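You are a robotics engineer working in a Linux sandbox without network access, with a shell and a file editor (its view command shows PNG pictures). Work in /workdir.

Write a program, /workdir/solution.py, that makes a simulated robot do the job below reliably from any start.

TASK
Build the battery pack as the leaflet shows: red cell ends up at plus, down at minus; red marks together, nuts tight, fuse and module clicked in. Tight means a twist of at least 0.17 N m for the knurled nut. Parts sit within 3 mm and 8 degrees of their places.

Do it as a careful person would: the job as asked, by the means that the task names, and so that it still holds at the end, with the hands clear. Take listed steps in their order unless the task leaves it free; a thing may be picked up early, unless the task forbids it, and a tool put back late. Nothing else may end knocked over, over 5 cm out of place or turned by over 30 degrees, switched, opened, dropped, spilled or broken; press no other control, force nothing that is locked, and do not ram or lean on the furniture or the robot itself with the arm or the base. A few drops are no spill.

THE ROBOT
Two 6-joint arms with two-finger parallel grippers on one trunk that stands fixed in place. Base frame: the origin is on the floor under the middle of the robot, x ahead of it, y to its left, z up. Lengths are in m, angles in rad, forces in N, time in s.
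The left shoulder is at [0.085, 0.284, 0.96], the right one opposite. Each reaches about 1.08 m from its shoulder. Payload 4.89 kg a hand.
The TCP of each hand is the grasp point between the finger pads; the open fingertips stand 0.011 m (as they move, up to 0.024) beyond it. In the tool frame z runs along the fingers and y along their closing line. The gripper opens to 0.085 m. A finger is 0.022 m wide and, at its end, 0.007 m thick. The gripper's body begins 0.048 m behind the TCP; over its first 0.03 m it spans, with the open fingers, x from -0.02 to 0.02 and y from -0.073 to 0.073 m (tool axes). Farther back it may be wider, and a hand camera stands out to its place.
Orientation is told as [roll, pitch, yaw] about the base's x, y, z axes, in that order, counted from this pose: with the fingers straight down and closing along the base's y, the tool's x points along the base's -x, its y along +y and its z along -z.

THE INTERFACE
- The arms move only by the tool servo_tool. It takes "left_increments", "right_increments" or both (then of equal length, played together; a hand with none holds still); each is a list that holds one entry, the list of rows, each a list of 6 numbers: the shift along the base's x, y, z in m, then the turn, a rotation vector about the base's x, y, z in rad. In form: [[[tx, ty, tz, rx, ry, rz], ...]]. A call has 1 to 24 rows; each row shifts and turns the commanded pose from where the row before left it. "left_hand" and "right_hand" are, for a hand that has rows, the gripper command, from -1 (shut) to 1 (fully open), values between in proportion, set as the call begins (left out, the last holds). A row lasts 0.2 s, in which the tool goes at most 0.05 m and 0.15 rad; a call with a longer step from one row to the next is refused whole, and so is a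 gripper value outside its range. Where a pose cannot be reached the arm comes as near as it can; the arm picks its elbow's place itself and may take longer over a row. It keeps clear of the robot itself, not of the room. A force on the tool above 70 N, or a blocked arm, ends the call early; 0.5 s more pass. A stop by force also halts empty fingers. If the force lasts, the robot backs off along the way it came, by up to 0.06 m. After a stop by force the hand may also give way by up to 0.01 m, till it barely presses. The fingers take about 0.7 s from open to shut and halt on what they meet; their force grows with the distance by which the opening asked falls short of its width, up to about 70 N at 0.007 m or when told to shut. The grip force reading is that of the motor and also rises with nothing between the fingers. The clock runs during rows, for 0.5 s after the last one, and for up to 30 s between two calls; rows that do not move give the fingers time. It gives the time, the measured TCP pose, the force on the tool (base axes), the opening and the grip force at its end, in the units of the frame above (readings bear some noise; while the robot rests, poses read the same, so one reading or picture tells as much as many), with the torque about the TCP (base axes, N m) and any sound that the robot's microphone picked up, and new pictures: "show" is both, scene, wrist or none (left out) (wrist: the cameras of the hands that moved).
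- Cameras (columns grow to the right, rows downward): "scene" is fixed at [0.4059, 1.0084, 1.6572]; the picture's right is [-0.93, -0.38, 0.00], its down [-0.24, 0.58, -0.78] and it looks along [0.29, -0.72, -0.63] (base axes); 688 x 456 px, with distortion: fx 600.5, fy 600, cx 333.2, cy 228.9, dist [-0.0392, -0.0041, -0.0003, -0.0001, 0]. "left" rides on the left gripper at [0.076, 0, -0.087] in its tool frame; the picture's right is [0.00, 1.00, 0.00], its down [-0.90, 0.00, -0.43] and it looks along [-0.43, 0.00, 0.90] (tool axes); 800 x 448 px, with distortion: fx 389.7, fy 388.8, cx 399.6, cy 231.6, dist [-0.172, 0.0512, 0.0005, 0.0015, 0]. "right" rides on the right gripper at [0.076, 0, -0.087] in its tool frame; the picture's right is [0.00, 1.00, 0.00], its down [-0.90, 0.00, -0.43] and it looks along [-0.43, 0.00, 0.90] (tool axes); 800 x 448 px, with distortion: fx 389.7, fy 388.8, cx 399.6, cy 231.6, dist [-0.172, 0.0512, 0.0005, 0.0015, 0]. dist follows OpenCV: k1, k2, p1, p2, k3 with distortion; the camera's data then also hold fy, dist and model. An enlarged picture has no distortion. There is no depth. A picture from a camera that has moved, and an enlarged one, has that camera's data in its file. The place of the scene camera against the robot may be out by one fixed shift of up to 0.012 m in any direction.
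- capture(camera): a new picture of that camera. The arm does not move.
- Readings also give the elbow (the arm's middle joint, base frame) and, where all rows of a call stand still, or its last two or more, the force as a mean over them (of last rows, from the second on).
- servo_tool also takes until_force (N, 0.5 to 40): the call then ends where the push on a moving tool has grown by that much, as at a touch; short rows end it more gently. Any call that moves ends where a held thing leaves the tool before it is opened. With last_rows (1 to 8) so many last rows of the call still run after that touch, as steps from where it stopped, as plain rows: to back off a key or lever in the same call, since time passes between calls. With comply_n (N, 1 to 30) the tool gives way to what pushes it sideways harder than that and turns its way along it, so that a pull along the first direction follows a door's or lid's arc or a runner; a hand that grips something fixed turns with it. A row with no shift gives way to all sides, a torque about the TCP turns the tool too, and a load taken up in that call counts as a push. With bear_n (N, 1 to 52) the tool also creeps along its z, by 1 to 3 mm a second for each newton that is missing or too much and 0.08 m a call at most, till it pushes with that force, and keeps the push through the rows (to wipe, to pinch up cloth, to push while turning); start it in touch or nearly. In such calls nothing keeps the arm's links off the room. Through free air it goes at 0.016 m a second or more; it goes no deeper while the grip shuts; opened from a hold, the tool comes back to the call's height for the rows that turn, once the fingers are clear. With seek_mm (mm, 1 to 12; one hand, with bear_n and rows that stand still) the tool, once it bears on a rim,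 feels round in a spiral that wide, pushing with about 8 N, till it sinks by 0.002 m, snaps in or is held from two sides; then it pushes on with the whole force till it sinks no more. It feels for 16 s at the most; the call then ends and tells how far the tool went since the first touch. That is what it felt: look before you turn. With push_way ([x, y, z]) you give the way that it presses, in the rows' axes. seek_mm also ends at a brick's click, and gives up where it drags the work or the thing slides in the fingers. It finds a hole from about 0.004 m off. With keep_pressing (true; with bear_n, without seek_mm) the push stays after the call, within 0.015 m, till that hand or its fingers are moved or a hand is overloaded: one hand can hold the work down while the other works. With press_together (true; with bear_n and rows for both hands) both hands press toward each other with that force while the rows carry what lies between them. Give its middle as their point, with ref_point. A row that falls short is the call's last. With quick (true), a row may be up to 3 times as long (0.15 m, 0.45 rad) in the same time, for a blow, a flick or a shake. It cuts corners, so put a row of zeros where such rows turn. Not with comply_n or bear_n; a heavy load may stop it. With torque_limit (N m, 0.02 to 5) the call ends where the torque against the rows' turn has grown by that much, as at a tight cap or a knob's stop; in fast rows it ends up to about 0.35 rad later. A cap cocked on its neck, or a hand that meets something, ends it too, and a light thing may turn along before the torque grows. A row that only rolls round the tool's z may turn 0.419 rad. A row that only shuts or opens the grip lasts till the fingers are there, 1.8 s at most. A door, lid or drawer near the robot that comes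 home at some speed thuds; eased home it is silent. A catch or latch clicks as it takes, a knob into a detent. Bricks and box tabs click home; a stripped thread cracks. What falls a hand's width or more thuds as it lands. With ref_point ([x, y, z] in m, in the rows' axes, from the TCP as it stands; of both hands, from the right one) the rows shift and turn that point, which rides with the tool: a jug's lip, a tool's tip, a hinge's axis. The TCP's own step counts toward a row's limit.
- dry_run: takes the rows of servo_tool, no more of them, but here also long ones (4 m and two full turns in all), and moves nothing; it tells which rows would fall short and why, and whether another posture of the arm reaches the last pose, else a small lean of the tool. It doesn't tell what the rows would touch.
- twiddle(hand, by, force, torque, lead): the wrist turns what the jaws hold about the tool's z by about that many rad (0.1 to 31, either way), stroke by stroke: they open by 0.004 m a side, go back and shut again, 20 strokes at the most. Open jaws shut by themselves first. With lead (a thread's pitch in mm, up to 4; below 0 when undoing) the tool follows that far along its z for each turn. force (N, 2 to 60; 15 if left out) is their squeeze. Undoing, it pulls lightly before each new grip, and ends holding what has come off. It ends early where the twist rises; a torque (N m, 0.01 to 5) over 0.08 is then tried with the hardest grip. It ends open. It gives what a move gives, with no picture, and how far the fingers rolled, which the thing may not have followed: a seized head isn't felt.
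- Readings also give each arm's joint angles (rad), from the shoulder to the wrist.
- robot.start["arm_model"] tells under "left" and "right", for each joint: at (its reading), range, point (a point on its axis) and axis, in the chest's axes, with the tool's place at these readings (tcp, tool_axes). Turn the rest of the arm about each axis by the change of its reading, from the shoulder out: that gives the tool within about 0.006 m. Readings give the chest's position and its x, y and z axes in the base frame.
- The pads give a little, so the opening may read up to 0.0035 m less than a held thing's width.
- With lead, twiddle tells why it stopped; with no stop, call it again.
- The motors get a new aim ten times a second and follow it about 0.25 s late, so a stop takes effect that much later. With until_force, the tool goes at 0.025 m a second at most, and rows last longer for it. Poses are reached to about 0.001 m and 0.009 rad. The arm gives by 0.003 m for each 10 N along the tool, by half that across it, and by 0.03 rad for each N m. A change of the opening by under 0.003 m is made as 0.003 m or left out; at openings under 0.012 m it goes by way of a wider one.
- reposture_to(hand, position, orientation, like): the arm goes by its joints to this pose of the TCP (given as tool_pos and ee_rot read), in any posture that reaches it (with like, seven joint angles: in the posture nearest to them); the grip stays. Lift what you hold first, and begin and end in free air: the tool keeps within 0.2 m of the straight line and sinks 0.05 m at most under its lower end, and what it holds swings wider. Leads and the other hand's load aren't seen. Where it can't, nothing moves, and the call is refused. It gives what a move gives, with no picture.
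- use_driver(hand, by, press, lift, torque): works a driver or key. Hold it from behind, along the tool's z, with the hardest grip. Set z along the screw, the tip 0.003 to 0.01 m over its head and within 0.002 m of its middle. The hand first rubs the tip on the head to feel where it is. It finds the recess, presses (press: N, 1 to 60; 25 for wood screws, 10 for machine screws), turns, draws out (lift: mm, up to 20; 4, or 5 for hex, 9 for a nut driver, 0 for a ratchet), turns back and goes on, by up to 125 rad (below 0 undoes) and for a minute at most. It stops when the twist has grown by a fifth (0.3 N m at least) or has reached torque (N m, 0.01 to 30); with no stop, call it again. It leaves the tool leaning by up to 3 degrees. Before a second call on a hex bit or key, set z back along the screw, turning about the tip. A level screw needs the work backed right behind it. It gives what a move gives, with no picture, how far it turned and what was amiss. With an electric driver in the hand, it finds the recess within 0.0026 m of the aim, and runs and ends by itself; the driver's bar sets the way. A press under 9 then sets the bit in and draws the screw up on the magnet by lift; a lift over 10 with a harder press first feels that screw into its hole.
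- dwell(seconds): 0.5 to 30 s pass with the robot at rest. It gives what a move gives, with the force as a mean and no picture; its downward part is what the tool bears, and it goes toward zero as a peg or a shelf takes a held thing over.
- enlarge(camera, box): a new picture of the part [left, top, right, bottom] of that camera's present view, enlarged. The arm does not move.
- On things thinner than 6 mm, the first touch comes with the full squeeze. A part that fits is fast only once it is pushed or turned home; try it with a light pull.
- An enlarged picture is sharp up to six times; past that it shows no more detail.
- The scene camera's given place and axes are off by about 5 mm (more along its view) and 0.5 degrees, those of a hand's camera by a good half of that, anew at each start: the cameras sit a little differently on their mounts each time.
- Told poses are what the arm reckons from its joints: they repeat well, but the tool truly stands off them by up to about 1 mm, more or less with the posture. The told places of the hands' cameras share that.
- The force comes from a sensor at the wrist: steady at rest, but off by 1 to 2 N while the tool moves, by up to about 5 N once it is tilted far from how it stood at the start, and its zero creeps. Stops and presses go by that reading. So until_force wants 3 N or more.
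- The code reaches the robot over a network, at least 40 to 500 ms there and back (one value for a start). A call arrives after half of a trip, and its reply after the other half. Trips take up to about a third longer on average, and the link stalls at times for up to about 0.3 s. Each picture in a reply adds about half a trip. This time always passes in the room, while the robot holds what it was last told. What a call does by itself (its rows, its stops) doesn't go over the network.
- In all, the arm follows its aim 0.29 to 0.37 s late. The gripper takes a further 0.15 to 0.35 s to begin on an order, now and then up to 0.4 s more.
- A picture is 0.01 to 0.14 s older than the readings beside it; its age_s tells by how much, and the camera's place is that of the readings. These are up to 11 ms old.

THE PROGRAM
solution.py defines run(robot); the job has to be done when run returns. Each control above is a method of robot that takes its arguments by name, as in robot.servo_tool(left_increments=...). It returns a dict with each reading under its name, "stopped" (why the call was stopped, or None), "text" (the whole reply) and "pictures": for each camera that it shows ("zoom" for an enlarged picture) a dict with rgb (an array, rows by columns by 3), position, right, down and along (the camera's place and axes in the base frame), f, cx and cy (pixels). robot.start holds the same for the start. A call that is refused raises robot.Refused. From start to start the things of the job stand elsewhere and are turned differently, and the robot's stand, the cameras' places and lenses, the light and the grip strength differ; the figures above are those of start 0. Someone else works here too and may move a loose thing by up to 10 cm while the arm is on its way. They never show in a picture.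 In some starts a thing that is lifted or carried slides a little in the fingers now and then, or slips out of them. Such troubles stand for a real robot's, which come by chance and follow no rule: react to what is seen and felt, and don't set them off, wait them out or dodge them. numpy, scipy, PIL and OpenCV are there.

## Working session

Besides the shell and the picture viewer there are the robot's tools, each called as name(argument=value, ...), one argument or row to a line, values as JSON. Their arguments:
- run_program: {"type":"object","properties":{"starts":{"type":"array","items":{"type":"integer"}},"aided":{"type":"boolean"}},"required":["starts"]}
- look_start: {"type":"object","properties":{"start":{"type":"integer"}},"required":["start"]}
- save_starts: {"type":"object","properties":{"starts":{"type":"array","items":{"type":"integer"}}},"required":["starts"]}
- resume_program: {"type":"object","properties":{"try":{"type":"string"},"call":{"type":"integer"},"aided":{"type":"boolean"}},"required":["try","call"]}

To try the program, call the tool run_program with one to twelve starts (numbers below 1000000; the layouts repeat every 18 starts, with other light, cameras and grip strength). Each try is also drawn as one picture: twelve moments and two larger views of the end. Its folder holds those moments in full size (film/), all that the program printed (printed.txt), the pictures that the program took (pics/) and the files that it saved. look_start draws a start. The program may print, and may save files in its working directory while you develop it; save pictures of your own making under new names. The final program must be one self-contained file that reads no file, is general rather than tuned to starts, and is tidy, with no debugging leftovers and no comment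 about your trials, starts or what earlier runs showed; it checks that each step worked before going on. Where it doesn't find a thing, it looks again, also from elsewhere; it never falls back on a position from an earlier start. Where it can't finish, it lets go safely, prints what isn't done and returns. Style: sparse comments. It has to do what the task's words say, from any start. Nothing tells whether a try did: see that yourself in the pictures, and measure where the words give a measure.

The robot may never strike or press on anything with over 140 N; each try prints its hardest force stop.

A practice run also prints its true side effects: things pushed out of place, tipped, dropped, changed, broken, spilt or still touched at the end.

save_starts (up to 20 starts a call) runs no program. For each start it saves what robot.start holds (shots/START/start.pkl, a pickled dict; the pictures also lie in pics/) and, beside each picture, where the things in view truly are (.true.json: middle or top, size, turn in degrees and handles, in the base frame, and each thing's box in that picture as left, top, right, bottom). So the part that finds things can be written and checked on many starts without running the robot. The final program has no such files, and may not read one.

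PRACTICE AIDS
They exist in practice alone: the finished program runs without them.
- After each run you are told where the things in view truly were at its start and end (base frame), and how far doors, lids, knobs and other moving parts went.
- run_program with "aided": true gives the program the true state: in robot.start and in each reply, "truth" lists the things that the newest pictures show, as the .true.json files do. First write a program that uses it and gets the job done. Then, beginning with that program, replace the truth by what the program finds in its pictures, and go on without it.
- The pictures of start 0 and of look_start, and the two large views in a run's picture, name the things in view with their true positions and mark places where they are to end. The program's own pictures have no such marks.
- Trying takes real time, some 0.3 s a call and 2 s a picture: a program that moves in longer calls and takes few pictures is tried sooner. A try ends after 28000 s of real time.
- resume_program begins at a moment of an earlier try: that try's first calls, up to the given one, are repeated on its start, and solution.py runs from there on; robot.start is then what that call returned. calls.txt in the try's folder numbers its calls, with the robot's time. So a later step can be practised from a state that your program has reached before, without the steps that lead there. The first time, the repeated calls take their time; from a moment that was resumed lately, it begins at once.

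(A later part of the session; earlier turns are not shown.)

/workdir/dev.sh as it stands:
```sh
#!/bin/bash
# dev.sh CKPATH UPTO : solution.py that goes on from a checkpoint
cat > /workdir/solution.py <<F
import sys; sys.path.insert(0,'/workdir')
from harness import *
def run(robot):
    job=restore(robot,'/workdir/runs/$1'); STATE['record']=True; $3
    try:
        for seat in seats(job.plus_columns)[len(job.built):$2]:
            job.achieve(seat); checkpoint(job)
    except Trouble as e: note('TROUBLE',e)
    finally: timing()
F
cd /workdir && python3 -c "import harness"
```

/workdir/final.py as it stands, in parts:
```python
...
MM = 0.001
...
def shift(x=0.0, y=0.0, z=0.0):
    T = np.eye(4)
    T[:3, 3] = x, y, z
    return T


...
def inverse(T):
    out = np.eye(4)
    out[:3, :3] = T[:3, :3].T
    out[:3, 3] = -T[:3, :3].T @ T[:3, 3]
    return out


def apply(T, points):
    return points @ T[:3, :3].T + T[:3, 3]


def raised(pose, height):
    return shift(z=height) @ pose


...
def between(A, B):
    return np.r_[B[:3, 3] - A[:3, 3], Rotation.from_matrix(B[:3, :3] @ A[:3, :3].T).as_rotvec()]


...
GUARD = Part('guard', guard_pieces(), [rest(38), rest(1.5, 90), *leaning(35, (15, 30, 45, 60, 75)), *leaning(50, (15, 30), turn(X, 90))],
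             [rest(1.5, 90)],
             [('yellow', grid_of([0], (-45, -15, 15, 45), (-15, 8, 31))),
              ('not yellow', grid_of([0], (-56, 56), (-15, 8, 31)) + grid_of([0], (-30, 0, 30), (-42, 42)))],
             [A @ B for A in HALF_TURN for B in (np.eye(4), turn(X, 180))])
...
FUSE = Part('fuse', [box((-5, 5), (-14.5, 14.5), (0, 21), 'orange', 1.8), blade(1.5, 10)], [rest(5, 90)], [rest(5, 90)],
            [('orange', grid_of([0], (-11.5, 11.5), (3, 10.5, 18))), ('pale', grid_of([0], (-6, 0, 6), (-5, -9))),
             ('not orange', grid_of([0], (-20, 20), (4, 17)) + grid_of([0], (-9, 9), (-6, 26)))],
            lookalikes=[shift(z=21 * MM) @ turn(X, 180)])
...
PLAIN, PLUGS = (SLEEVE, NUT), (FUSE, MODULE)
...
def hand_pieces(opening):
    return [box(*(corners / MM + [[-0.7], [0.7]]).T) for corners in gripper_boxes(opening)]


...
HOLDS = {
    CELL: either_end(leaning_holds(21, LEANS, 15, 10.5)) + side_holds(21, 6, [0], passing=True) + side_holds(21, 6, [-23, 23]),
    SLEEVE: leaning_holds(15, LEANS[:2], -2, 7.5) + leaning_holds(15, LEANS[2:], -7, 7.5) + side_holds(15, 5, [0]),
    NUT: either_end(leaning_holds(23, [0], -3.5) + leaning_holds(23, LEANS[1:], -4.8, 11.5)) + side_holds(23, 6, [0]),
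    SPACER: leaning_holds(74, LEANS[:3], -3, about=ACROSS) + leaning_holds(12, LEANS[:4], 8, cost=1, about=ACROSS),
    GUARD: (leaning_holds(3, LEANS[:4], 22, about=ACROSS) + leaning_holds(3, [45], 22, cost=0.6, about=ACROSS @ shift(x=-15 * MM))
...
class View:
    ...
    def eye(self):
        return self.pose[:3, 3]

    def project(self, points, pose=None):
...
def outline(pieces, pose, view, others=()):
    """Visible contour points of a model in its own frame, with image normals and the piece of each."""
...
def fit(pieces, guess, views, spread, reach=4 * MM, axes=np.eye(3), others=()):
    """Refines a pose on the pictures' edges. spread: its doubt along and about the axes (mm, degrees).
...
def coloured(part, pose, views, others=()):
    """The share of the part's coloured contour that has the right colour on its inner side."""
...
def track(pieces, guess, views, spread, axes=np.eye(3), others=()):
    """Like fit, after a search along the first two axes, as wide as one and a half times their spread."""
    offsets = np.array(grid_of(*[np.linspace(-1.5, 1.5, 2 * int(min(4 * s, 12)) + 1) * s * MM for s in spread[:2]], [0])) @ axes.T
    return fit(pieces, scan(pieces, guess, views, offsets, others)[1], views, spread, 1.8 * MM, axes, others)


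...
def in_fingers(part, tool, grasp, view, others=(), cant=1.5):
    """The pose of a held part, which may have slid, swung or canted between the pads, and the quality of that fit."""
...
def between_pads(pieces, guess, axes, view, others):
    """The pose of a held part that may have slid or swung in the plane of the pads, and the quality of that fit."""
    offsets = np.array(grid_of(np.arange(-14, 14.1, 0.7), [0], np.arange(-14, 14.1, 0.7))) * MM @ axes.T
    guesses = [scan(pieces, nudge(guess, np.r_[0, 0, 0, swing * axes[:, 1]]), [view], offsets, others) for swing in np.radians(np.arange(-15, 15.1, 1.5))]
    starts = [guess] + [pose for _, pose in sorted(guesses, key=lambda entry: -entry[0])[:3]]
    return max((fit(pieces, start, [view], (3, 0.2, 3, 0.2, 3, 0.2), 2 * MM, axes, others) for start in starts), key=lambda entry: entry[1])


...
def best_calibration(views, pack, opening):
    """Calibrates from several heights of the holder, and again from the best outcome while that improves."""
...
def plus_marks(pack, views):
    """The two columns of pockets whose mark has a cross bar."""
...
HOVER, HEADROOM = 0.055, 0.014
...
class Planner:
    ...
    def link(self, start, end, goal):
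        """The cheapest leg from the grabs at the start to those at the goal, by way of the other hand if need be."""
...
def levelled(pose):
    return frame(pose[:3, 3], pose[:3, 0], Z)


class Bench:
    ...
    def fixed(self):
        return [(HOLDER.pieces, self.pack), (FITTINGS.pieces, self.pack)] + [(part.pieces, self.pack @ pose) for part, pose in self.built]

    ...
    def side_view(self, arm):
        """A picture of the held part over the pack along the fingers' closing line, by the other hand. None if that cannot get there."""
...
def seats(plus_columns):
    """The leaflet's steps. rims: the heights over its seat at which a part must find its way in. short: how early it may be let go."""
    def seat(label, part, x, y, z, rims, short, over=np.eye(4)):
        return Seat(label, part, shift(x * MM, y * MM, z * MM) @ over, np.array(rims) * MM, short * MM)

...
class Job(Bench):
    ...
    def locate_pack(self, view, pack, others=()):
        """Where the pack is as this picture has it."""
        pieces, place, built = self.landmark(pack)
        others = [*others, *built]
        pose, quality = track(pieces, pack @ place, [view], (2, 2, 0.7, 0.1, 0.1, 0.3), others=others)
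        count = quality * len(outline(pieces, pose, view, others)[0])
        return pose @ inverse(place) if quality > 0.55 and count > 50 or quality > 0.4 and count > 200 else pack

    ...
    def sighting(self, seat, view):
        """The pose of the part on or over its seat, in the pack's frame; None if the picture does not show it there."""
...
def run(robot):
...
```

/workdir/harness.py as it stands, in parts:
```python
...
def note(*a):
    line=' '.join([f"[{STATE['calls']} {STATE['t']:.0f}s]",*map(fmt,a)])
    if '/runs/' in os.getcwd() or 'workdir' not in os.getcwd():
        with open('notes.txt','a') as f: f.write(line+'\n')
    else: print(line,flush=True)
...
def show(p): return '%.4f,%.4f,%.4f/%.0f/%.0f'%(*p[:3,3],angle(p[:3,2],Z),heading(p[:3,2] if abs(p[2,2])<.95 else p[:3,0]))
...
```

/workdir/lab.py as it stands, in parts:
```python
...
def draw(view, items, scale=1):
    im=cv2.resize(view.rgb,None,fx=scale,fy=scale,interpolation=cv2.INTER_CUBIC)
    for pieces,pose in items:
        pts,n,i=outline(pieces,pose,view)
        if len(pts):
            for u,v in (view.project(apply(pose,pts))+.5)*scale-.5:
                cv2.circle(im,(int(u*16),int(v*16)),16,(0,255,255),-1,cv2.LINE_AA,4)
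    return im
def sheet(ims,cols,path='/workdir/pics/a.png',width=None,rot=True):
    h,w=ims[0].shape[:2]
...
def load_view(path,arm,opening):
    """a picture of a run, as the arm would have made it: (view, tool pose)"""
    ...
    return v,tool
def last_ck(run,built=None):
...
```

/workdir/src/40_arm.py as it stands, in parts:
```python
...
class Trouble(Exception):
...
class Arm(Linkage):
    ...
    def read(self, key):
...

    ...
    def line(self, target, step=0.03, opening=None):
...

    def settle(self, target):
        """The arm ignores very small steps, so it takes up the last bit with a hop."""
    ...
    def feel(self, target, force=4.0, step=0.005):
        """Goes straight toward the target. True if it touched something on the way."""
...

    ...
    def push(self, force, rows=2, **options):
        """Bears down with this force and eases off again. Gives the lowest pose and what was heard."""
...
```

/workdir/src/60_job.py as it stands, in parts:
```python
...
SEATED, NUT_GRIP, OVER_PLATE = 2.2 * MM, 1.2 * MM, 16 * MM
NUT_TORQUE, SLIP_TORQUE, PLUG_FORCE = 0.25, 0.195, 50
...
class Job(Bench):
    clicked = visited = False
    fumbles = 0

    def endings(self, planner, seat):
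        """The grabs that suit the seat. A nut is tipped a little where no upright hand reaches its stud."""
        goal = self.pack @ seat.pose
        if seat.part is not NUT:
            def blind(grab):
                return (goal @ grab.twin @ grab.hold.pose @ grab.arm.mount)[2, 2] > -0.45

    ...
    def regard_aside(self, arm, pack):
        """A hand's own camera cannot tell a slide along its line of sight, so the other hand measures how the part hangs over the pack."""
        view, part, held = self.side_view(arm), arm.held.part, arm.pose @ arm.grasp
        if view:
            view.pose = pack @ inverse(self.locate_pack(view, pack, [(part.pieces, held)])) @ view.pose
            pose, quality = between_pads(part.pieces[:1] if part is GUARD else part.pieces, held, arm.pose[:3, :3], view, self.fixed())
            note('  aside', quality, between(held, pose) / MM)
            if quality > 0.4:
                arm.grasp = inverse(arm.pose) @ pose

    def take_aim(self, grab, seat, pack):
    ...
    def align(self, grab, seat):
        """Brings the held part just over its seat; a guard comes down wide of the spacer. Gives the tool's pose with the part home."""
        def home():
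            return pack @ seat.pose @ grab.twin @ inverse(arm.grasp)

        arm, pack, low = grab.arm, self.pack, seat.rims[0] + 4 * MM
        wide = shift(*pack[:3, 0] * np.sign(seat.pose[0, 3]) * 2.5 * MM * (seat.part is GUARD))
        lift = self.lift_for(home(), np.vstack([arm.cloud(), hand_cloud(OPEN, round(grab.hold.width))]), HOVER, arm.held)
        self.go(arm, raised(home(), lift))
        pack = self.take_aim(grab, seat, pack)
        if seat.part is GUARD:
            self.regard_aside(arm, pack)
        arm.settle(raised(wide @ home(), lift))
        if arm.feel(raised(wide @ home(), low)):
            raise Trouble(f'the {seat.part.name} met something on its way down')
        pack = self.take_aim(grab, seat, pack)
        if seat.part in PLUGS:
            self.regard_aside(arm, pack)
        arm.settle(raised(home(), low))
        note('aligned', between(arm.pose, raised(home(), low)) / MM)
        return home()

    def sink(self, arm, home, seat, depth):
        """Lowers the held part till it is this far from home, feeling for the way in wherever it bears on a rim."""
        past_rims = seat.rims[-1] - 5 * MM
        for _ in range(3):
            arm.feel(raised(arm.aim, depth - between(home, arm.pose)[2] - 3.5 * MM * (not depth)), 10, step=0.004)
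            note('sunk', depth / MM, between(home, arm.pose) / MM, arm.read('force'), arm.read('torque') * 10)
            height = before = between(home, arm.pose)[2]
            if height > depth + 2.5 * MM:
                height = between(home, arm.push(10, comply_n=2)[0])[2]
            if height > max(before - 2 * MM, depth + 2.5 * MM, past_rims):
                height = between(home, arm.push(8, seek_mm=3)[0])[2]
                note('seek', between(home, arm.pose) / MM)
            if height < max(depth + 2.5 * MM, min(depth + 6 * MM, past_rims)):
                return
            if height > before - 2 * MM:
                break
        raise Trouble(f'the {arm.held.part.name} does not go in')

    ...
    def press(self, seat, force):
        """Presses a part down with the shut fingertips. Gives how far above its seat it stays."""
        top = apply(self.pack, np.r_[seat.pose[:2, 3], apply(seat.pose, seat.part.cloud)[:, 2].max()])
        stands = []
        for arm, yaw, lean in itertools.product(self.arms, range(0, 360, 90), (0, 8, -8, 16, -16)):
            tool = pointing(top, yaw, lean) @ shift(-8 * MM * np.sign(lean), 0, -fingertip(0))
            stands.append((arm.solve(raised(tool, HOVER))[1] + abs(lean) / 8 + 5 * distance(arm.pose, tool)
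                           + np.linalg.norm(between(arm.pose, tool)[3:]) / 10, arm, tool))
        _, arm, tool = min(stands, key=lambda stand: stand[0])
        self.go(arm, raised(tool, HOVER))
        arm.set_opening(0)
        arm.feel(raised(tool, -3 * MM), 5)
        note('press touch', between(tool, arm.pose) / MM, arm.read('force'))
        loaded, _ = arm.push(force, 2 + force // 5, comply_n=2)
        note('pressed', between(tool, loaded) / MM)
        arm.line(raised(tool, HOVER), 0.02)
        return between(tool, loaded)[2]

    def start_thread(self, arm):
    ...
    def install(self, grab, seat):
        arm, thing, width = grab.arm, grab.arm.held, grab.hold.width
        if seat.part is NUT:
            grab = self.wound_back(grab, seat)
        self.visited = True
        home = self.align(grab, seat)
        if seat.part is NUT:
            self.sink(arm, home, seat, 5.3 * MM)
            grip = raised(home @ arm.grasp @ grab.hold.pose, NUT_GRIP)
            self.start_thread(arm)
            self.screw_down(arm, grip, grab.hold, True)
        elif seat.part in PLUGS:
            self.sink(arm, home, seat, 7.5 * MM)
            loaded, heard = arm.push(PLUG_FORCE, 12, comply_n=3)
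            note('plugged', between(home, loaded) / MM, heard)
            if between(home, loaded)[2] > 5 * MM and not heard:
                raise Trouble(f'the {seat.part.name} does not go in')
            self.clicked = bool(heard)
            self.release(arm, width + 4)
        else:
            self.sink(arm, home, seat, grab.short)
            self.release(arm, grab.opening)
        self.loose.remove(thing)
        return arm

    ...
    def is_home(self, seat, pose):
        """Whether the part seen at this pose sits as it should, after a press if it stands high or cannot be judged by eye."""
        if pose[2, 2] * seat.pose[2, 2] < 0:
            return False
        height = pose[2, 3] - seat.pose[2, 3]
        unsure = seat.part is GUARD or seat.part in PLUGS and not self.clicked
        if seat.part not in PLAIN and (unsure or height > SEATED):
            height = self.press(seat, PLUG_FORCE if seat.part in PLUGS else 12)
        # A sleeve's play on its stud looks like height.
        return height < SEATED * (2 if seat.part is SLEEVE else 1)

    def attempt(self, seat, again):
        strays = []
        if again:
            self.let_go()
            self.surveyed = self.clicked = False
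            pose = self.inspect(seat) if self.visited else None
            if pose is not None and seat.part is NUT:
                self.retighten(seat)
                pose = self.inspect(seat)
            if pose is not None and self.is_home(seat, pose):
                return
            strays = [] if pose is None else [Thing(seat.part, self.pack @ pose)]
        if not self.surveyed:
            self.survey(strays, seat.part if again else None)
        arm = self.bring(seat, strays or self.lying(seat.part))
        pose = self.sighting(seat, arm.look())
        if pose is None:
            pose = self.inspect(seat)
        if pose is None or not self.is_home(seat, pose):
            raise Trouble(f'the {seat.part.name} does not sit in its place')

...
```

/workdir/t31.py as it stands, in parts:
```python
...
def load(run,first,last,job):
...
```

```bash
cd /workdir && cat > t76.py <<'E'
"""rebuild a Job's calibration from the pictures of a final-build run"""
from lab import *
def rebuild(run,H):
    path=f'fits/{run}_job.pkl'
    if os.path.exists(path): return pickle.load(open(path,'rb'))
    job=last_ck('057_start214'); d=f'runs/{run}/pics/'
    fs=[f[:-4] for f in sorted(glob.glob(d+'*.png')) if '/000' not in f]
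    job.pack=shift(*H,.778)
    for arm,group in zip(job.arms,(fs[1:7],fs[7:13])):
        arm.bias=np.zeros(3); arm.correction=np.eye(4)
        views=[load_view(f,arm,85)[0] for f in group]
        corr,pose,q=best_calibration(views,job.pack,85*MM); print(arm.name,q,between(np.eye(4),corr)/MM,show(pose))
        arm.correction=corr
        if arm is job.arms[0]: job.pack=levelled(pose)
        arm.bias=job.pack[:3,3]-pose[:3,3]
    job.link.robot=None; pickle.dump(job,open(path,'wb')); return job
if __name__=='__main__':
    job=rebuild('060_start217',(.78,-.03)); L,R=job.arms; d='runs/060_start217/pics/'
    job.built=job.built[:16]; seat=seats(job.plus_columns)[16]
    for n in('626_left','635_left','640_left','654_left'):
        v,tool=load_view(d+n,L,29); print(n,show(tool),(inverse(job.pack)@tool)[:3,3]*1000, tool[:3,:3].round(2).tolist())
E
python3 t76.py; python3 - <<'E'
import sys; sys.path.insert(0,'/workdir')
from lab import *
d='/workdir/runs/060_start217/pics/'
ims=[np.array(Image.open(d+n+'.png').convert('RGB')) for n in('624_right','626_left','635_left','640_left')]
sheet(ims,2,width=800)
E
```

```text
left 0.8202764976958525 [-2.8444 -0.4198 -3.5226 -5.2732  3.4365 -0.2055] 0.7794,-0.0294,0.7769/0/-0
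right 0.8120282444606769 [-4.578  -1.0211  0.0716  1.4923  4.6044  4.2448] 0.7795,-0.0305,0.7775/0/-0
626_left 0.7358,0.2916,0.8298/135/13 [-44.4392 320.956   52.95  ] [[-0.7, -0.21, 0.69], [-0.14, 0.98, 0.15], [-0.7, 0.01, -0.71]]
635_left 0.7586,-0.0071,0.9207/135/-0 [-20.815   22.2564 143.8686] [[0.7, -0.01, 0.71], [-0.0, -1.0, -0.0], [0.71, -0.0, -0.7]]
640_left 0.7523,-0.0088,0.8887/153/0 [-27.1599  20.6181 111.8558] [[0.89, 0.0, 0.46], [0.0, -1.0, 0.0], [0.46, -0.0, -0.89]]
654_left 0.7690,-0.0072,0.9089/149/-1 [-10.4095  22.241  132.0834] [[0.86, -0.02, 0.51], [-0.01, -1.0, -0.01], [0.51, 0.0, -0.86]]
```

View /workdir/pics/a.png

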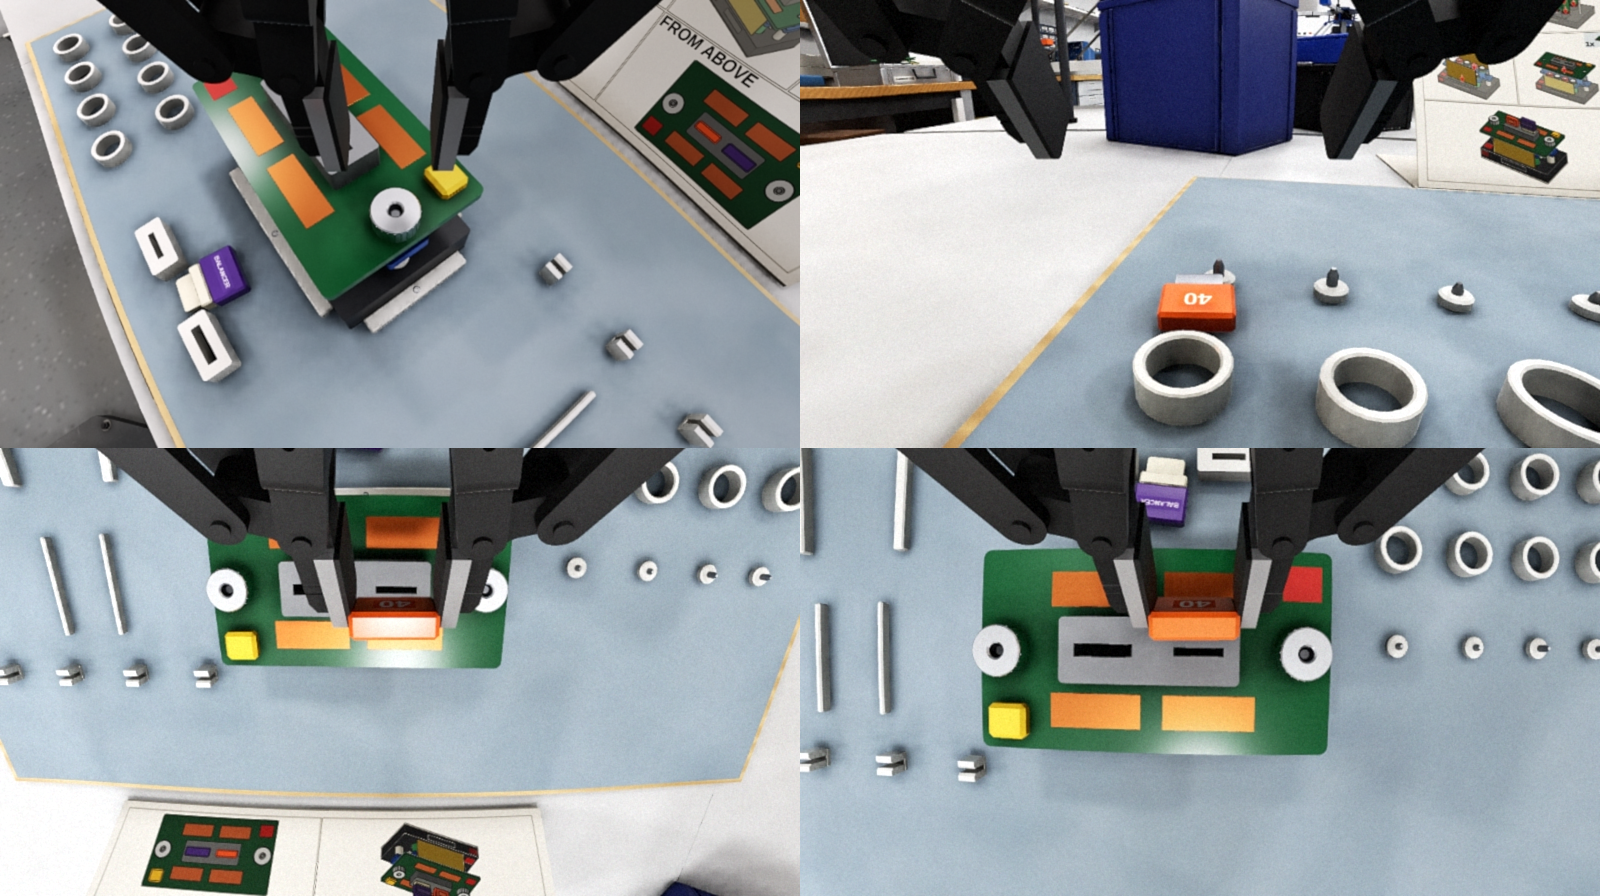

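```bash
cd /workdir && cat > t77.py <<'E'
from t76 import *
job=rebuild('060_start217',(.78,-.03)); L,R=job.arms; d='runs/060_start217/pics/'
S=seats(job.plus_columns); job.built=[(s.part,s.pose) for s in S[:16]]; seat=S[16]; job.loose=[]
v1,t1=load_view(d+'635_left',L,29); v2,t2=load_view(d+'640_left',L,29)
home=job.pack@seat.pose
hold=min(((h,tw) for h in HOLDS[FUSE] for tw in FUSE.twins),key=lambda e:np.linalg.norm(between(home@e[1]@e[0].pose,t1)[3:]))
g0=inverse(hold[0].pose); print(hold[0].lean, between(home@hold[1]@hold[0].pose,t1)/MM)
p1,q=in_fingers(FUSE,t1,g0,v1,job.fixed()); g1=inverse(t1)@p1; print('regard1',q,between(g0,g1)/MM)
print('steady',track(FUSE.pieces,t1@g0,[v1],(0.8,.6,1.5,1.5,2,1),t1[:3,:3],job.fixed())[1])
p2,q=in_fingers(FUSE,t2,g1,v2,job.fixed()); g2=inverse(t2)@p2; print('regard2',q,between(g0,g2)/MM)
p2b,q=in_fingers(FUSE,t2,g0,v2,job.fixed()); print('regard2 from nominal',q,between(g0,inverse(t2)@p2b)/MM)
vs,_=load_view(d+'642_zoom',R,85); vs.blockers.append((hand_pieces(29*MM),t2))
vs.pose=job.pack@inverse(job.locate_pack(vs,job.pack,[(FUSE.pieces,t2@g2)]))@vs.pose
ims=[draw(v1,[(FUSE.pieces,p1)]),draw(v1,[(FUSE.pieces,t1@g0)])]
for g in(g2,g0):
    p,q=between_pads(FUSE.pieces,t2@g,t2[:3,:3],vs,job.fixed()); print('aside',q,between(g0,inverse(t2)@p)/MM, len(outline(FUSE.pieces,p,vs,job.fixed())[0]),coloured(FUSE,p,[vs],job.fixed())); ims.append(cv2.resize(draw(vs,[(FUSE.pieces,p)]),(800,448)))
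for n,arm in(('654_left',L),('656_zoom',L),('659_zoom',L),('662_zoom',L)):
    j=json.load(open(d+n+'.json')); print(n,j['position'])
    for arm in(L,R):
        v,_=load_view(d+n,arm,85); r=job.sighting(seat,v)
sheet(ims,2,width=800)
E
python3 t77.py; grep -h "pressed" -B5 runs/05[1247]*/notes.txt | grep -E "pressed|bear 50" | grep -A1 "bear 50" | grep pressed | awk '{$1="";$2="";print}' | tr '\n' ';'; echo; grep -h -A3 "plugged" runs/05[1247]*/notes.txt | grep -E "seated" | awk '{print $4}' | sort | tr '\n' ' '; echo;  grep -h "  aside" runs/05[1247]*/notes.txt | awk '{print $4}' | sort | tr '\n' ' '
```

```text
45 [-0.3125  1.2572 56.0259  0.0666 -3.744  -3.1594]
regard1 0.6271746754646301 [ 12.9739  -1.3034   7.9205   1.0515 318.0223  -0.7201]
steady 0.42500001192092896
regard2 0.5701718330383301 [ 15.3381  -0.7728  15.7525   1.5641 286.4814  -0.0601]
regard2 from nominal 0.6488939523696899 [ 0.4134 -0.0395  0.0518 -0.0714  0.0493 -0.9074]
[0 0s] pack 0.94 [-0.1232  0.5416  0.0223  0.063   0.0426 -2.5938]
aside 0.49667054414749146 [  2.3636  -0.7723   3.5878   1.5559 258.3386  -0.0271] 39 0.7280594996619337
aside 0.8647400736808777 [ -1.6205   0.0011  -0.3898   0.006  -99.3166   0.0001] 36 0.7048656499636892
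654_left [0.7897, -0.0081, 1.0219]
[0 0s] pack 0.59 [ 0.1234  0.4736 -0.0345 -0.0122 -0.0156 -1.803 ]
[0 0s] seated 0.00 [ 0.   0.  -0.8  0.   0.   0. ]
[0 0s] pack 0.29 [ 1.9483  3.174  -0.0034  0.0009 -0.0027 -0.144 ]
[0 0s] seated 0.00 [ 0.   0.  14.8  0.   0.   0. ]
656_zoom [0.8236, 0.0704, 1.0526]
[0 0s] pack 0.92 [-0.5982  0.744   0.0583 -0.0827 -0.0608 -3.2483]
[0 0s] seated 0.00 [ 0.   0.  14.8  0.   0.   0. ]
[0 0s] pack 0.49 [-0.8578  4.1138 -0.1234  0.0001 -0.0047  0.227 ]
[0 0s] seated 0.15 [ 0.0061  0.0032 14.7047 -0.0982  0.5345 -0.0131]
659_zoom [0.7797, -0.0983, 1.0524]
[0 0s] pack 0.90 [-0.1183  0.3033  0.0074  0.0245  0.0375 -3.756 ]
[0 0s] seated 0.00 [ 0.   0.  14.8  0.   0.   0. ]
[0 0s] pack 0.44 [ 1.0762  0.1007 -0.0629 -0.005  -0.0103  0.3527]
[0 0s] seated 0.00 [ 0.   0.  11.6  0.   0.   0. ]
662_zoom [0.6608, 0.0597, 1.0228]
[0 0s] pack 0.91 [-0.0526  0.2438  0.0141  0.1127 -0.0165 -2.5354]
[0 0s] seated 0.42 [ 0.0272 -0.0038  9.913   0.4177  0.659  -0.0861]
[0 0s] pack 0.31 [-3.1459  2.11   -0.0635 -0.0027  0.0121  0.1207]
[0 0s] seated 0.22 [ 0.      0.0022 10.7841  0.026   0.1659  0.0265]
  pressed [ 1. 0.9 0.4 -0. -4.7 -4. ];  pressed [ -0.1 0.4 -0.1 7. -11. 0. ];  pressed [ 0.8 -0.1 -0.9 8. -7. -2. ];
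0.33 0.38 0.41 0.42 0.47 0.47 0.50 0.51 0.51 0.53 0.54 0.55 0.57 0.59 0.60 0.61 0.64 0.66 0.67 0.67 0.69 0.72 0.74 0.74 0.80 0.83 0.84 0.86 0.89 0.91 0.98 
0.50 0.52 0.58 0.59 0.59 0.62 0.65 0.66 0.69 0.69 0.70 0.70 0.71 0.71 0.71 0.71 0.72 0.72 0.72 0.72 0.72 0.72 0.72 0.74 0.74 0.74 0.76 0.76 0.76 0.77 0.77 0.77 0.79 0.80 0.80 0.83 0.84 0.85 0.86 0.86 0.86 0.87 0.88 0.88 0.89 0.90 0.91 0.91 0.92 0.92 0.92 0.92 0.93 0.93 0.93 0.94 0.95 0.95 0.95 0.95 0.95 0.96 0.97 
```

View /workdir/pics/a.png

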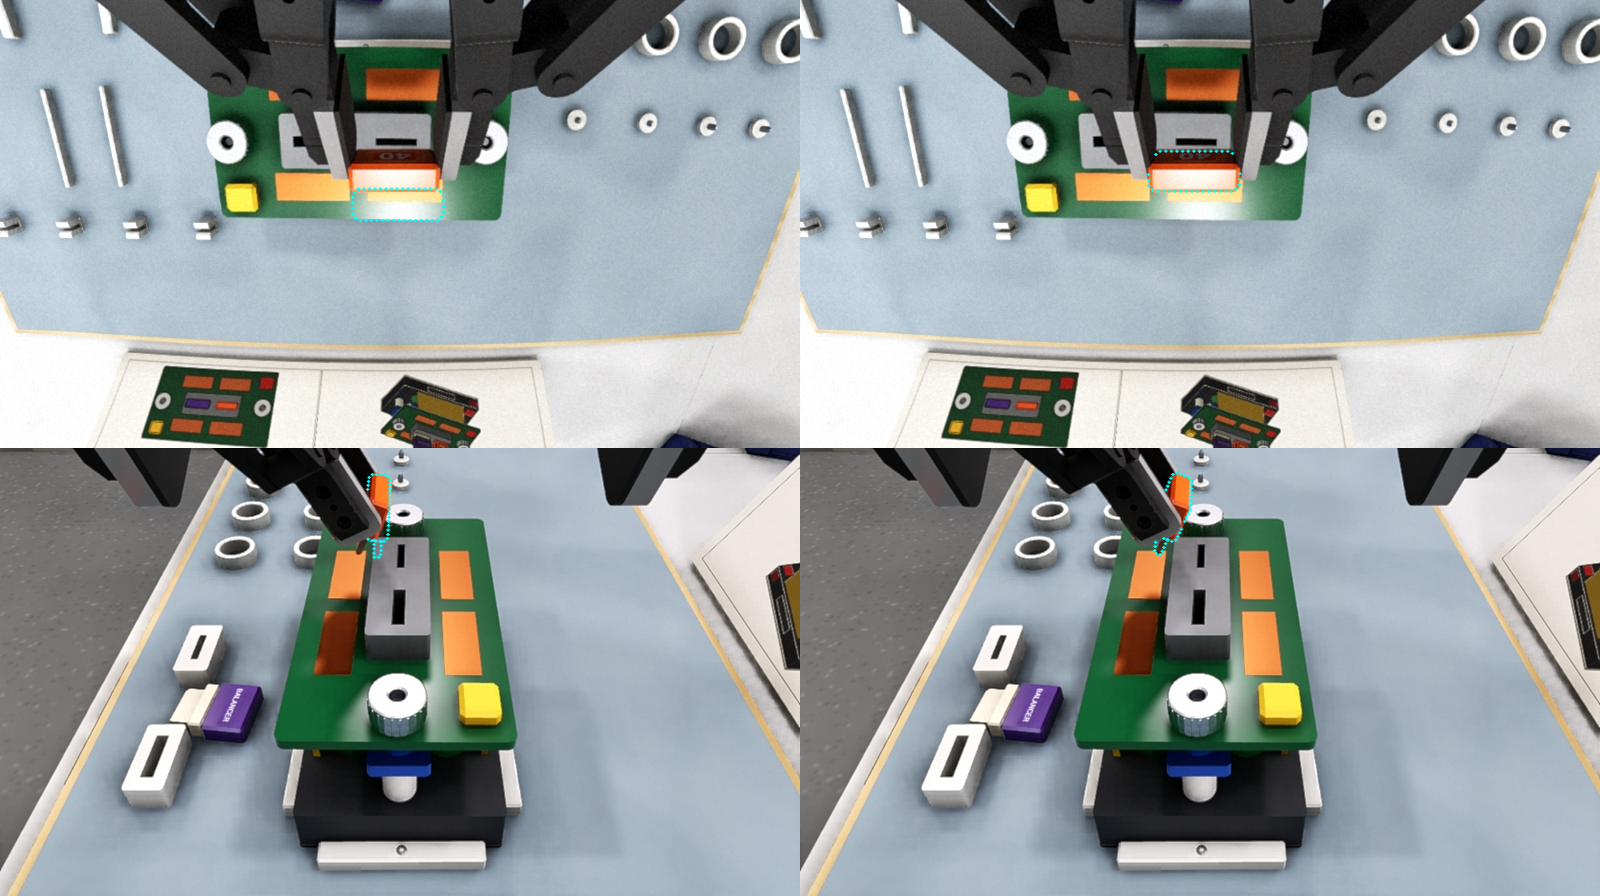

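```bash
cd /workdir
grep -h "press touch" runs/0[45]*/notes.txt | sed 's/.*press touch \[//' | awk '{print $3}' | sort -n | tr '\n' ' '; echo; grep -h "pressed" runs/0[45]*/notes.txt | sed 's/.*pressed \[//' | awk '{print $3}' | sort -n | tr '\n' ' '; echo; grep -h "  aside" runs/05*/notes.txt | sed 's/.*aside//' | tr -d '[]' | awk '{d=sqrt($2*$2+$4*$4); if (d>1.2|| $6>40||$6<-40) print}' | tr '\n' ';'
python3 - <<'E'
p='src/60_job.py'; s=open(p).read()
def rep(a,b):
    global s
    assert s.count(a)==1,(a,s.count(a)); s=s.replace(a,b)
rep("    clicked = visited = False\n","    visited = False\n")
rep('''        """A hand's own camera cannot tell a slide along its line of sight, so the other hand measures how the part hangs over the pack."""
        view, part, held = self.side_view(arm), arm.held.part, arm.pose @ arm.grasp
        if view:
            view.pose = pack @ inverse(self.locate_pack(view, pack, [(part.pieces, held)])) @ view.pose
            pose, quality = between_pads(part.pieces[:1] if part is GUARD else part.pieces, held, arm.pose[:3, :3], view, self.fixed())
            note('  aside', quality, between(held, pose) / MM)
            if quality > 0.4:
                arm.grasp = inverse(arm.pose) @ pose
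''','''        """Measures with the other hand's camera how the held part hangs over the pack. Gives by how much that had been misjudged.

        A hand's own camera cannot tell a slide along its line of sight, and may report one that never was."""
        view, part, held = self.side_view(arm), arm.held.part, arm.pose @ arm.grasp
        if view:
            view.pose = pack @ inverse(self.locate_pack(view, pack, [(part.pieces, held)])) @ view.pose
            pieces, guesses = (part.pieces[:1], [held]) if part is GUARD else (part.pieces, [held, arm.pose @ inverse(arm.hold.pose)])
            pose, quality = max((between_pads(pieces, guess, arm.pose[:3, :3], view, self.fixed()) for guess in guesses), key=lambda entry: entry[1])
            note('  aside', quality, between(held, pose) / MM)
            if quality > 0.4:
                arm.grasp = inverse(arm.pose) @ pose
        return np.linalg.norm(apply(held, part.cloud) - apply(arm.pose @ arm.grasp, part.cloud), axis=1).max()
''')
rep('''        if seat.part in PLUGS:
            self.regard_aside(arm, pack)
        arm.settle(raised(home(), low))
        note('aligned', between(arm.pose, raised(home(), low)) / MM)
        return home()
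''','''        for _ in range(3):
            misjudged = self.regard_aside(arm, pack) if seat.part in PLUGS else 0
            arm.settle(raised(home(), low))
            note('aligned', between(arm.pose, raised(home(), low)) / MM)
            if misjudged < 3 * MM:
                return home()
        raise Trouble(f'the {seat.part.name} cannot be aimed')
''')
rep('''        """Presses a part down with the shut fingertips. Gives how far above its seat it stays."""''','''        """Presses a part down with the shut fingertips. Gives how far above its seat it stays; None if they feel nothing there."""''')
rep('''        arm.feel(raised(tool, -3 * MM), 5)
        note('press touch', between(tool, arm.pose) / MM, arm.read('force'))
        loaded, _ = arm.push(force, 2 + force // 5, comply_n=2)
        note('pressed', between(tool, loaded) / MM)
        arm.line(raised(tool, HOVER), 0.02)
        return between(tool, loaded)[2]
''','''        touched = arm.feel(raised(tool, -7 * MM), 5)
        note('press touch', between(tool, arm.pose) / MM, arm.read('force'), touched)
        height = between(tool, arm.push(force, 2 + force // 5, comply_n=2)[0] if touched else arm.pose)[2]
        note('pressed', height / MM)
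        arm.line(raised(tool, HOVER), 0.02)
        return height if height > -4.5 * MM else None
''')
rep("            self.clicked = bool(heard)\n","")
rep('''        """Whether the part seen at this pose sits as it should, after a press if it stands high or cannot be judged by eye."""''','''        """Whether the part seen at this pose sits as it should. Guards, plugs and what stands high are pressed home and judged by feel."""''')
rep('''        unsure = seat.part is GUARD or seat.part in PLUGS and not self.clicked
        if seat.part not in PLAIN and (unsure or height > SEATED):
            height = self.press(seat, PLUG_FORCE if seat.part in PLUGS else 12)
''','''        if seat.part in (GUARD, *PLUGS) or seat.part not in PLAIN and height > SEATED:
            height = self.press(seat, PLUG_FORCE if seat.part in PLUGS else 12)
        if height is None:
            self.visited = False
            raise Trouble(f'the {seat.part.name} is not where it seemed to be')
''')
rep("            self.surveyed = self.clicked = False\n","            self.surveyed = False\n")
open(p,'w').write(s)
E
python3 build.py
```

```text
-1.8 -1.7 -1.6 -1.6 -1.6 -1.4 -1.2 -1.1 -1. -1. -1. -0.9 -0.9 -0.9 -0.8 -0.8 -0.8 -0.8 -0.7 -0.7 -0.7 -0.6 -0.6 -0.5 -0.5 -0.5 -0.5 -0.5 -0.5 -0.5 -0.5 -0.5 -0.4 -0.4 -0.4 -0.4 -0.3 -0.3 -0.3 -0.2 -0.2 -0.2 -0.2 -0.1 -0.1 -0.1 -0.1 -0. 0. 0. 0. 0. 0.1 0.1 0.1 0.2 0.2 0.2 0.4 0.4 0.5 0.6 0.8 0.9 1.1 1.4 2. 2.5 2.8 2.8 2.8 2.9 3.2 
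-2.1 -2.1 -2. -2. -1.9 -1.8 -1.7 -1.6 -1.4 -1.4 -1.4 -1.3 -1.3 -1.3 -1.2 -1.2 -1.2 -1.1 -1.1 -1.1 -1.1 -1.1 -1. -0.9 -0.9 -0.9 -0.9 -0.9 -0.8 -0.8 -0.8 -0.8 -0.8 -0.7 -0.7 -0.7 -0.7 -0.7 -0.7 -0.7 -0.7 -0.6 -0.6 -0.6 -0.6 -0.6 -0.6 -0.5 -0.5 -0.5 -0.5 -0.5 -0.5 -0.4 -0.4 -0.4 -0.4 -0.3 -0.3 -0.2 -0.2 -0.1 -0.1 -0.1 -0.1 -0. 0. 0. pressed 0.1 0.1 0.4 0.4 0.5 
 0.59  0.   0.8  2.4 -7.9 -0.  -0. ; 0.69   0.   -0.    1.7 -13.3  -0.   -0. ; 0.77   1.6   0.   -0.   -0.4 107.6  -0.4; 0.76  0.   0.8  1.7 14.2  0.   0. ; 0.62  0.  -1.   1.5 22.9  0.   0. ; 0.95  -0.3  -0.    0.8   1.  187.7   1.1; 0.92   3.   -0.   -1.3  -0.1 -19.7   0.1; 0.72  0.  -1.3  2.6 -0.2 -0.  -0. ; 0.74  0.  -0.8  2.8  0.9  0.   0.1; 0.74   0.    1.1   1.3 -10.4  -0.    0.1; 0.89 -1.1 -0.   0.9 -0.   4.3 -0. ; 0.72 -0.  -1.1  1.6  9.7 -0.   0. ; 0.96   1.3  -0.   -0.8   1.  101.7  -0.7; 0.71  0.  -0.3  2.1 -3.8 -0.   0. ; 0.71 -0.   2.4  1.8 -1.7 -0.   0.1; 0.66  0.   0.2  3.1  8.8  0.1 -0.1; 0.95  -1.4   0.    1.6   0.  -19.1   0.1; 0.79 -0.   0.6  3.5 14.3  0.  -0. ; 0.72   0.   -0.4   2.3 -12.6  -0.1  -0. ; 0.95 -0.7  0.   1.   0.1 23.9 -0.1; 0.58   2.8   0.   -2.4  -0.3 236.5   2.3; 0.76   0.4  -0.   -0.9   0.9 102.2  -2.5; 0.91  2.   0.  -1.2 -0.   7.1 -0. ; 0.52   0.   -0.4   2.7 -11.3  -0.    0.1; 0.74 -0.   1.1 -2.9 45.5 -0.1 -0.3; 0.87  0.6  0.  -0.2 -1.  43.3  1.2; 0.80  0.   0.   2.1 -8.6  0.   0. ; 0.83  0.  -1.2  1.9 -8.5 -0.1  0.1; 0.86  -1.4  -0.1   1.9   0.6 -47.6  -1.3; 0.94  2.2 -0.  -0.8  0.2 22.6 -0. ;undefined: set()
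never used: set()
2276 lines; longest 155
```

save_starts(
  starts=[217],
)

```text
shots/217: start.pkl, pics/000_scene.true.json, pics/000_right.true.json, pics/000_left.true.json
```

```bash
cd /workdir && python3 - <<'E'
s=open('t76.py').read()
s=s.replace("job=last_ck('057_start214');","job=Job(type('R',(),{'start':pickle.load(open(f\"shots/{run.split('start')[1]}/start.pkl\",'rb'))}));")
s=s.replace("if arm is job.arms[0]: job.pack=levelled(pose)","if arm is job.arms[0]:\n            job.pack=levelled(pose)\n            for v in views: v.pose=v.told@corr\n            job.plus_columns=plus_marks(job.pack,views)")
s=s.replace("job.link.robot=None;","job.link.robot=None; job.link.reading.pop('pictures');")
open('t76.py','w').write(s)
E
rm fits/060_start217_job.pkl; ls shots/217; python3 t77.py 2>&1 | head -12; python3 - <<'E'
import sys; sys.path.insert(0,'/workdir')
from t76 import *
job=rebuild('060_start217',None); S=seats(job.plus_columns); job.built=[(s.part,s.pose) for s in S[:16]]; print(job.plus_columns)
pickle.dump((job,{'calls':571,'t':1236}),open('runs/060_start217/ck571.pkl','wb'))
E
./dev.sh 060_start217/ck571.pkl 99 "job.surveyed=False"
```

```text
pics
start.pkl
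left 0.8243275987400048 [-2.4551  0.9544 -3.0264 -0.7905  2.3957 -1.939 ] 0.7796,-0.0296,0.7765/0/-0
right 0.8173193870104597 [-2.6946 -0.4654 -0.5413  2.6226 -0.8663  1.7678] 0.7793,-0.0305,0.7780/0/-0
45 [-1.1701  1.1481 55.4721  1.6044 -4.14   -0.9289]
regard1 0.67197185754776 [ 13.0444  -0.8825   8.0488   1.2365 317.8384  -0.3639]
steady 0.44999998807907104
regard2 0.5310492515563965 [ 16.8284  -0.375   13.9566   0.9638 320.2294   0.1026]
regard2 from nominal 0.6460627317428589 [ 0.4783 -0.0127  0.1499  0.2696 -2.2082 -0.3851]
[0 0s] pack 0.83 [-0.3042  0.2798  0.0405  0.0677  0.0486 -1.6426]
aside 0.4729388654232025 [  3.6635  -0.3745   3.7484   0.9459 264.7374   0.1464] 41 0.7111954459203036
aside 0.8500425219535828 [ -0.5352  -0.0003  -0.0601   0.0108 -99.4587  -0.0113] 37 0.6871148459383755
654_left [0.7897, -0.0081, 1.0219]
[0 0s] pack 0.59 [-0.4812  0.3967 -0.0454 -0.0097 -0.0174 -1.7752]
[39, -13]
```

```bash
cd /workdir && cat > t78.py <<'E'
exec(open('t77.py').read().split("ims=[draw")[0].replace('print','(lambda *a:0)'))
p,q=between_pads(FUSE.pieces,t2@g0,t2[:3,:3],vs,job.fixed()); pn,qn=fit(FUSE.pieces,t2@g0,[vs],(3,.2,3,.2,3,.2),2*MM,t2[:3,:3],job.fixed())
print(q,qn,between(t2@g0,pn)/MM)
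c=vs.project(p[:3,3]).astype(int)*8
ims=[draw(vs,it,8)[c[1]-260:c[1]+460,c[0]-260:c[0]+260] for it in([],[(FUSE.pieces,t2@g0)],[(FUSE.pieces,p)])]
ims=[(255*(i/255.)**.6).astype(np.uint8) for i in ims]
sheet(ims,3)
E
python3 t78.py
```

```text
[0 0s] pack 0.83 [-0.3042  0.2798  0.0405  0.0677  0.0486 -1.6426]
0.8500425219535828 0.6842105388641357 [ 0.5785  0.003  -0.4554 -0.0142  4.1733  0.0186]
```

View /workdir/pics/a.png

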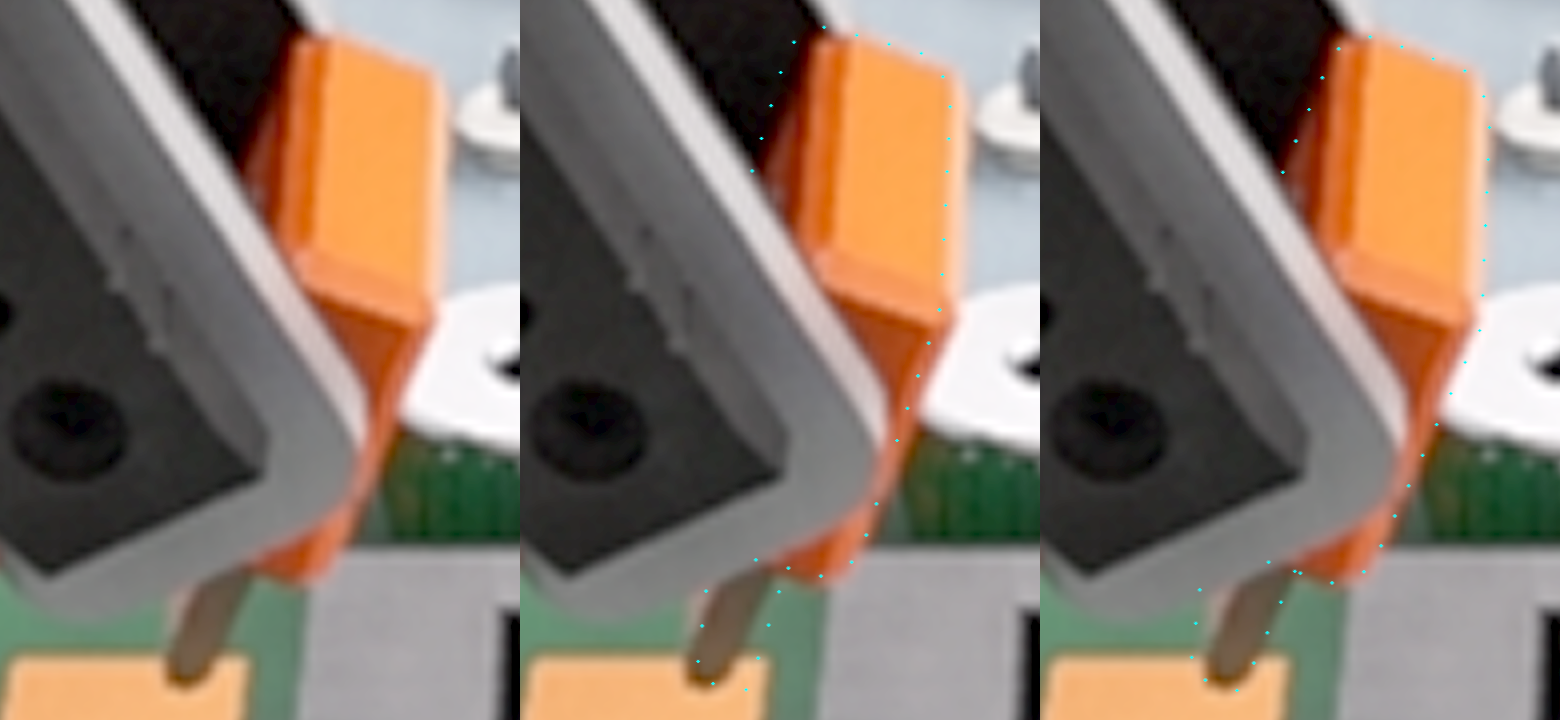

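resume_program(
  try="060_start217",
  call=571,
)

```text
start 217: the program ran to its end; ended at 1598 s after 167 calls; force stops 0; side effects: none; picture: runs/062_start217/film.png
truly, at the start (base frame, m): battery cell middle [0.65, 0.29, 0.785], turned -115.0 degrees; battery cell middle [0.65, 0.235, 0.785], turned -90.0 degrees; battery cell middle [0.65, 0.18, 0.785], turned -65.0 degrees; battery cell middle [0.661, 0.101, 0.785], turned 94.0 degrees; battery cell middle [0.69, 0.318, 0.785], turned 18.0 degrees; battery cell middle [0.742, 0.233, 0.785], turned 113.0 degrees; battery cell middle [0.698, 0.154, 0.785], turned 18.0 degrees; battery cell middle [0.701, 0.052, 0.785], turned -103.0 degrees; nylon sleeve middle [0.718, 0.104, 0.763], turned -92.0 degrees; side guard middle [0.861, -0.195, 0.788], turned -90.0 degrees; nylon sleeve middle [0.613, 0.311, 0.763], turned 61.0 degrees; side guard middle [0.861, -0.325, 0.788], turned -90.0 degrees; cell spacer middle [0.785, -0.26, 0.768], turned -90.0 degrees; contact plate middle [0.668, -0.26, 0.768], turned -90.0 degrees; knurled nut middle [0.659, 0.051, 0.756], turned -125.0 degrees; knurled nut middle [0.607, 0.226, 0.756], turned 121.0 degrees
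truly, at the end (base frame, m): battery cell middle [0.802, -0.069, 0.789], turned 129.0 degrees; battery cell middle [0.758, -0.068, 0.789], turned -34.0 degrees; nylon sleeve middle [0.78, -0.097, 0.791], turned -76.0 degrees; side guard middle [0.74, -0.03, 0.789], turned -90.0 degrees; nylon sleeve middle [0.781, 0.039, 0.791], turned 61.0 degrees; cell spacer middle [0.78, -0.029, 0.814], turned -90.0 degrees; contact plate middle [0.78, -0.029, 0.834], turned -90.0 degrees; knurled nut middle [0.78, -0.097, 0.835], turned 67.0 degrees; knurled nut middle [0.78, 0.039, 0.835], turned 27.0 degrees; blade fuse middle [0.78, -0.008, 0.848], turned 90.0 degrees; balance module middle [0.78, -0.048, 0.854], turned 89.0 degrees; cell holder middle [0.78, -0.029, 0.793], turned -90.0 degrees; battery project board middle [0.795, -0.03, 0.753], turned -90.0 degrees; battery leaflet middle [1.1, -0.081, 0.873], turned -90.0 degrees
While putting in the fuse: the fuse does not go in.
```

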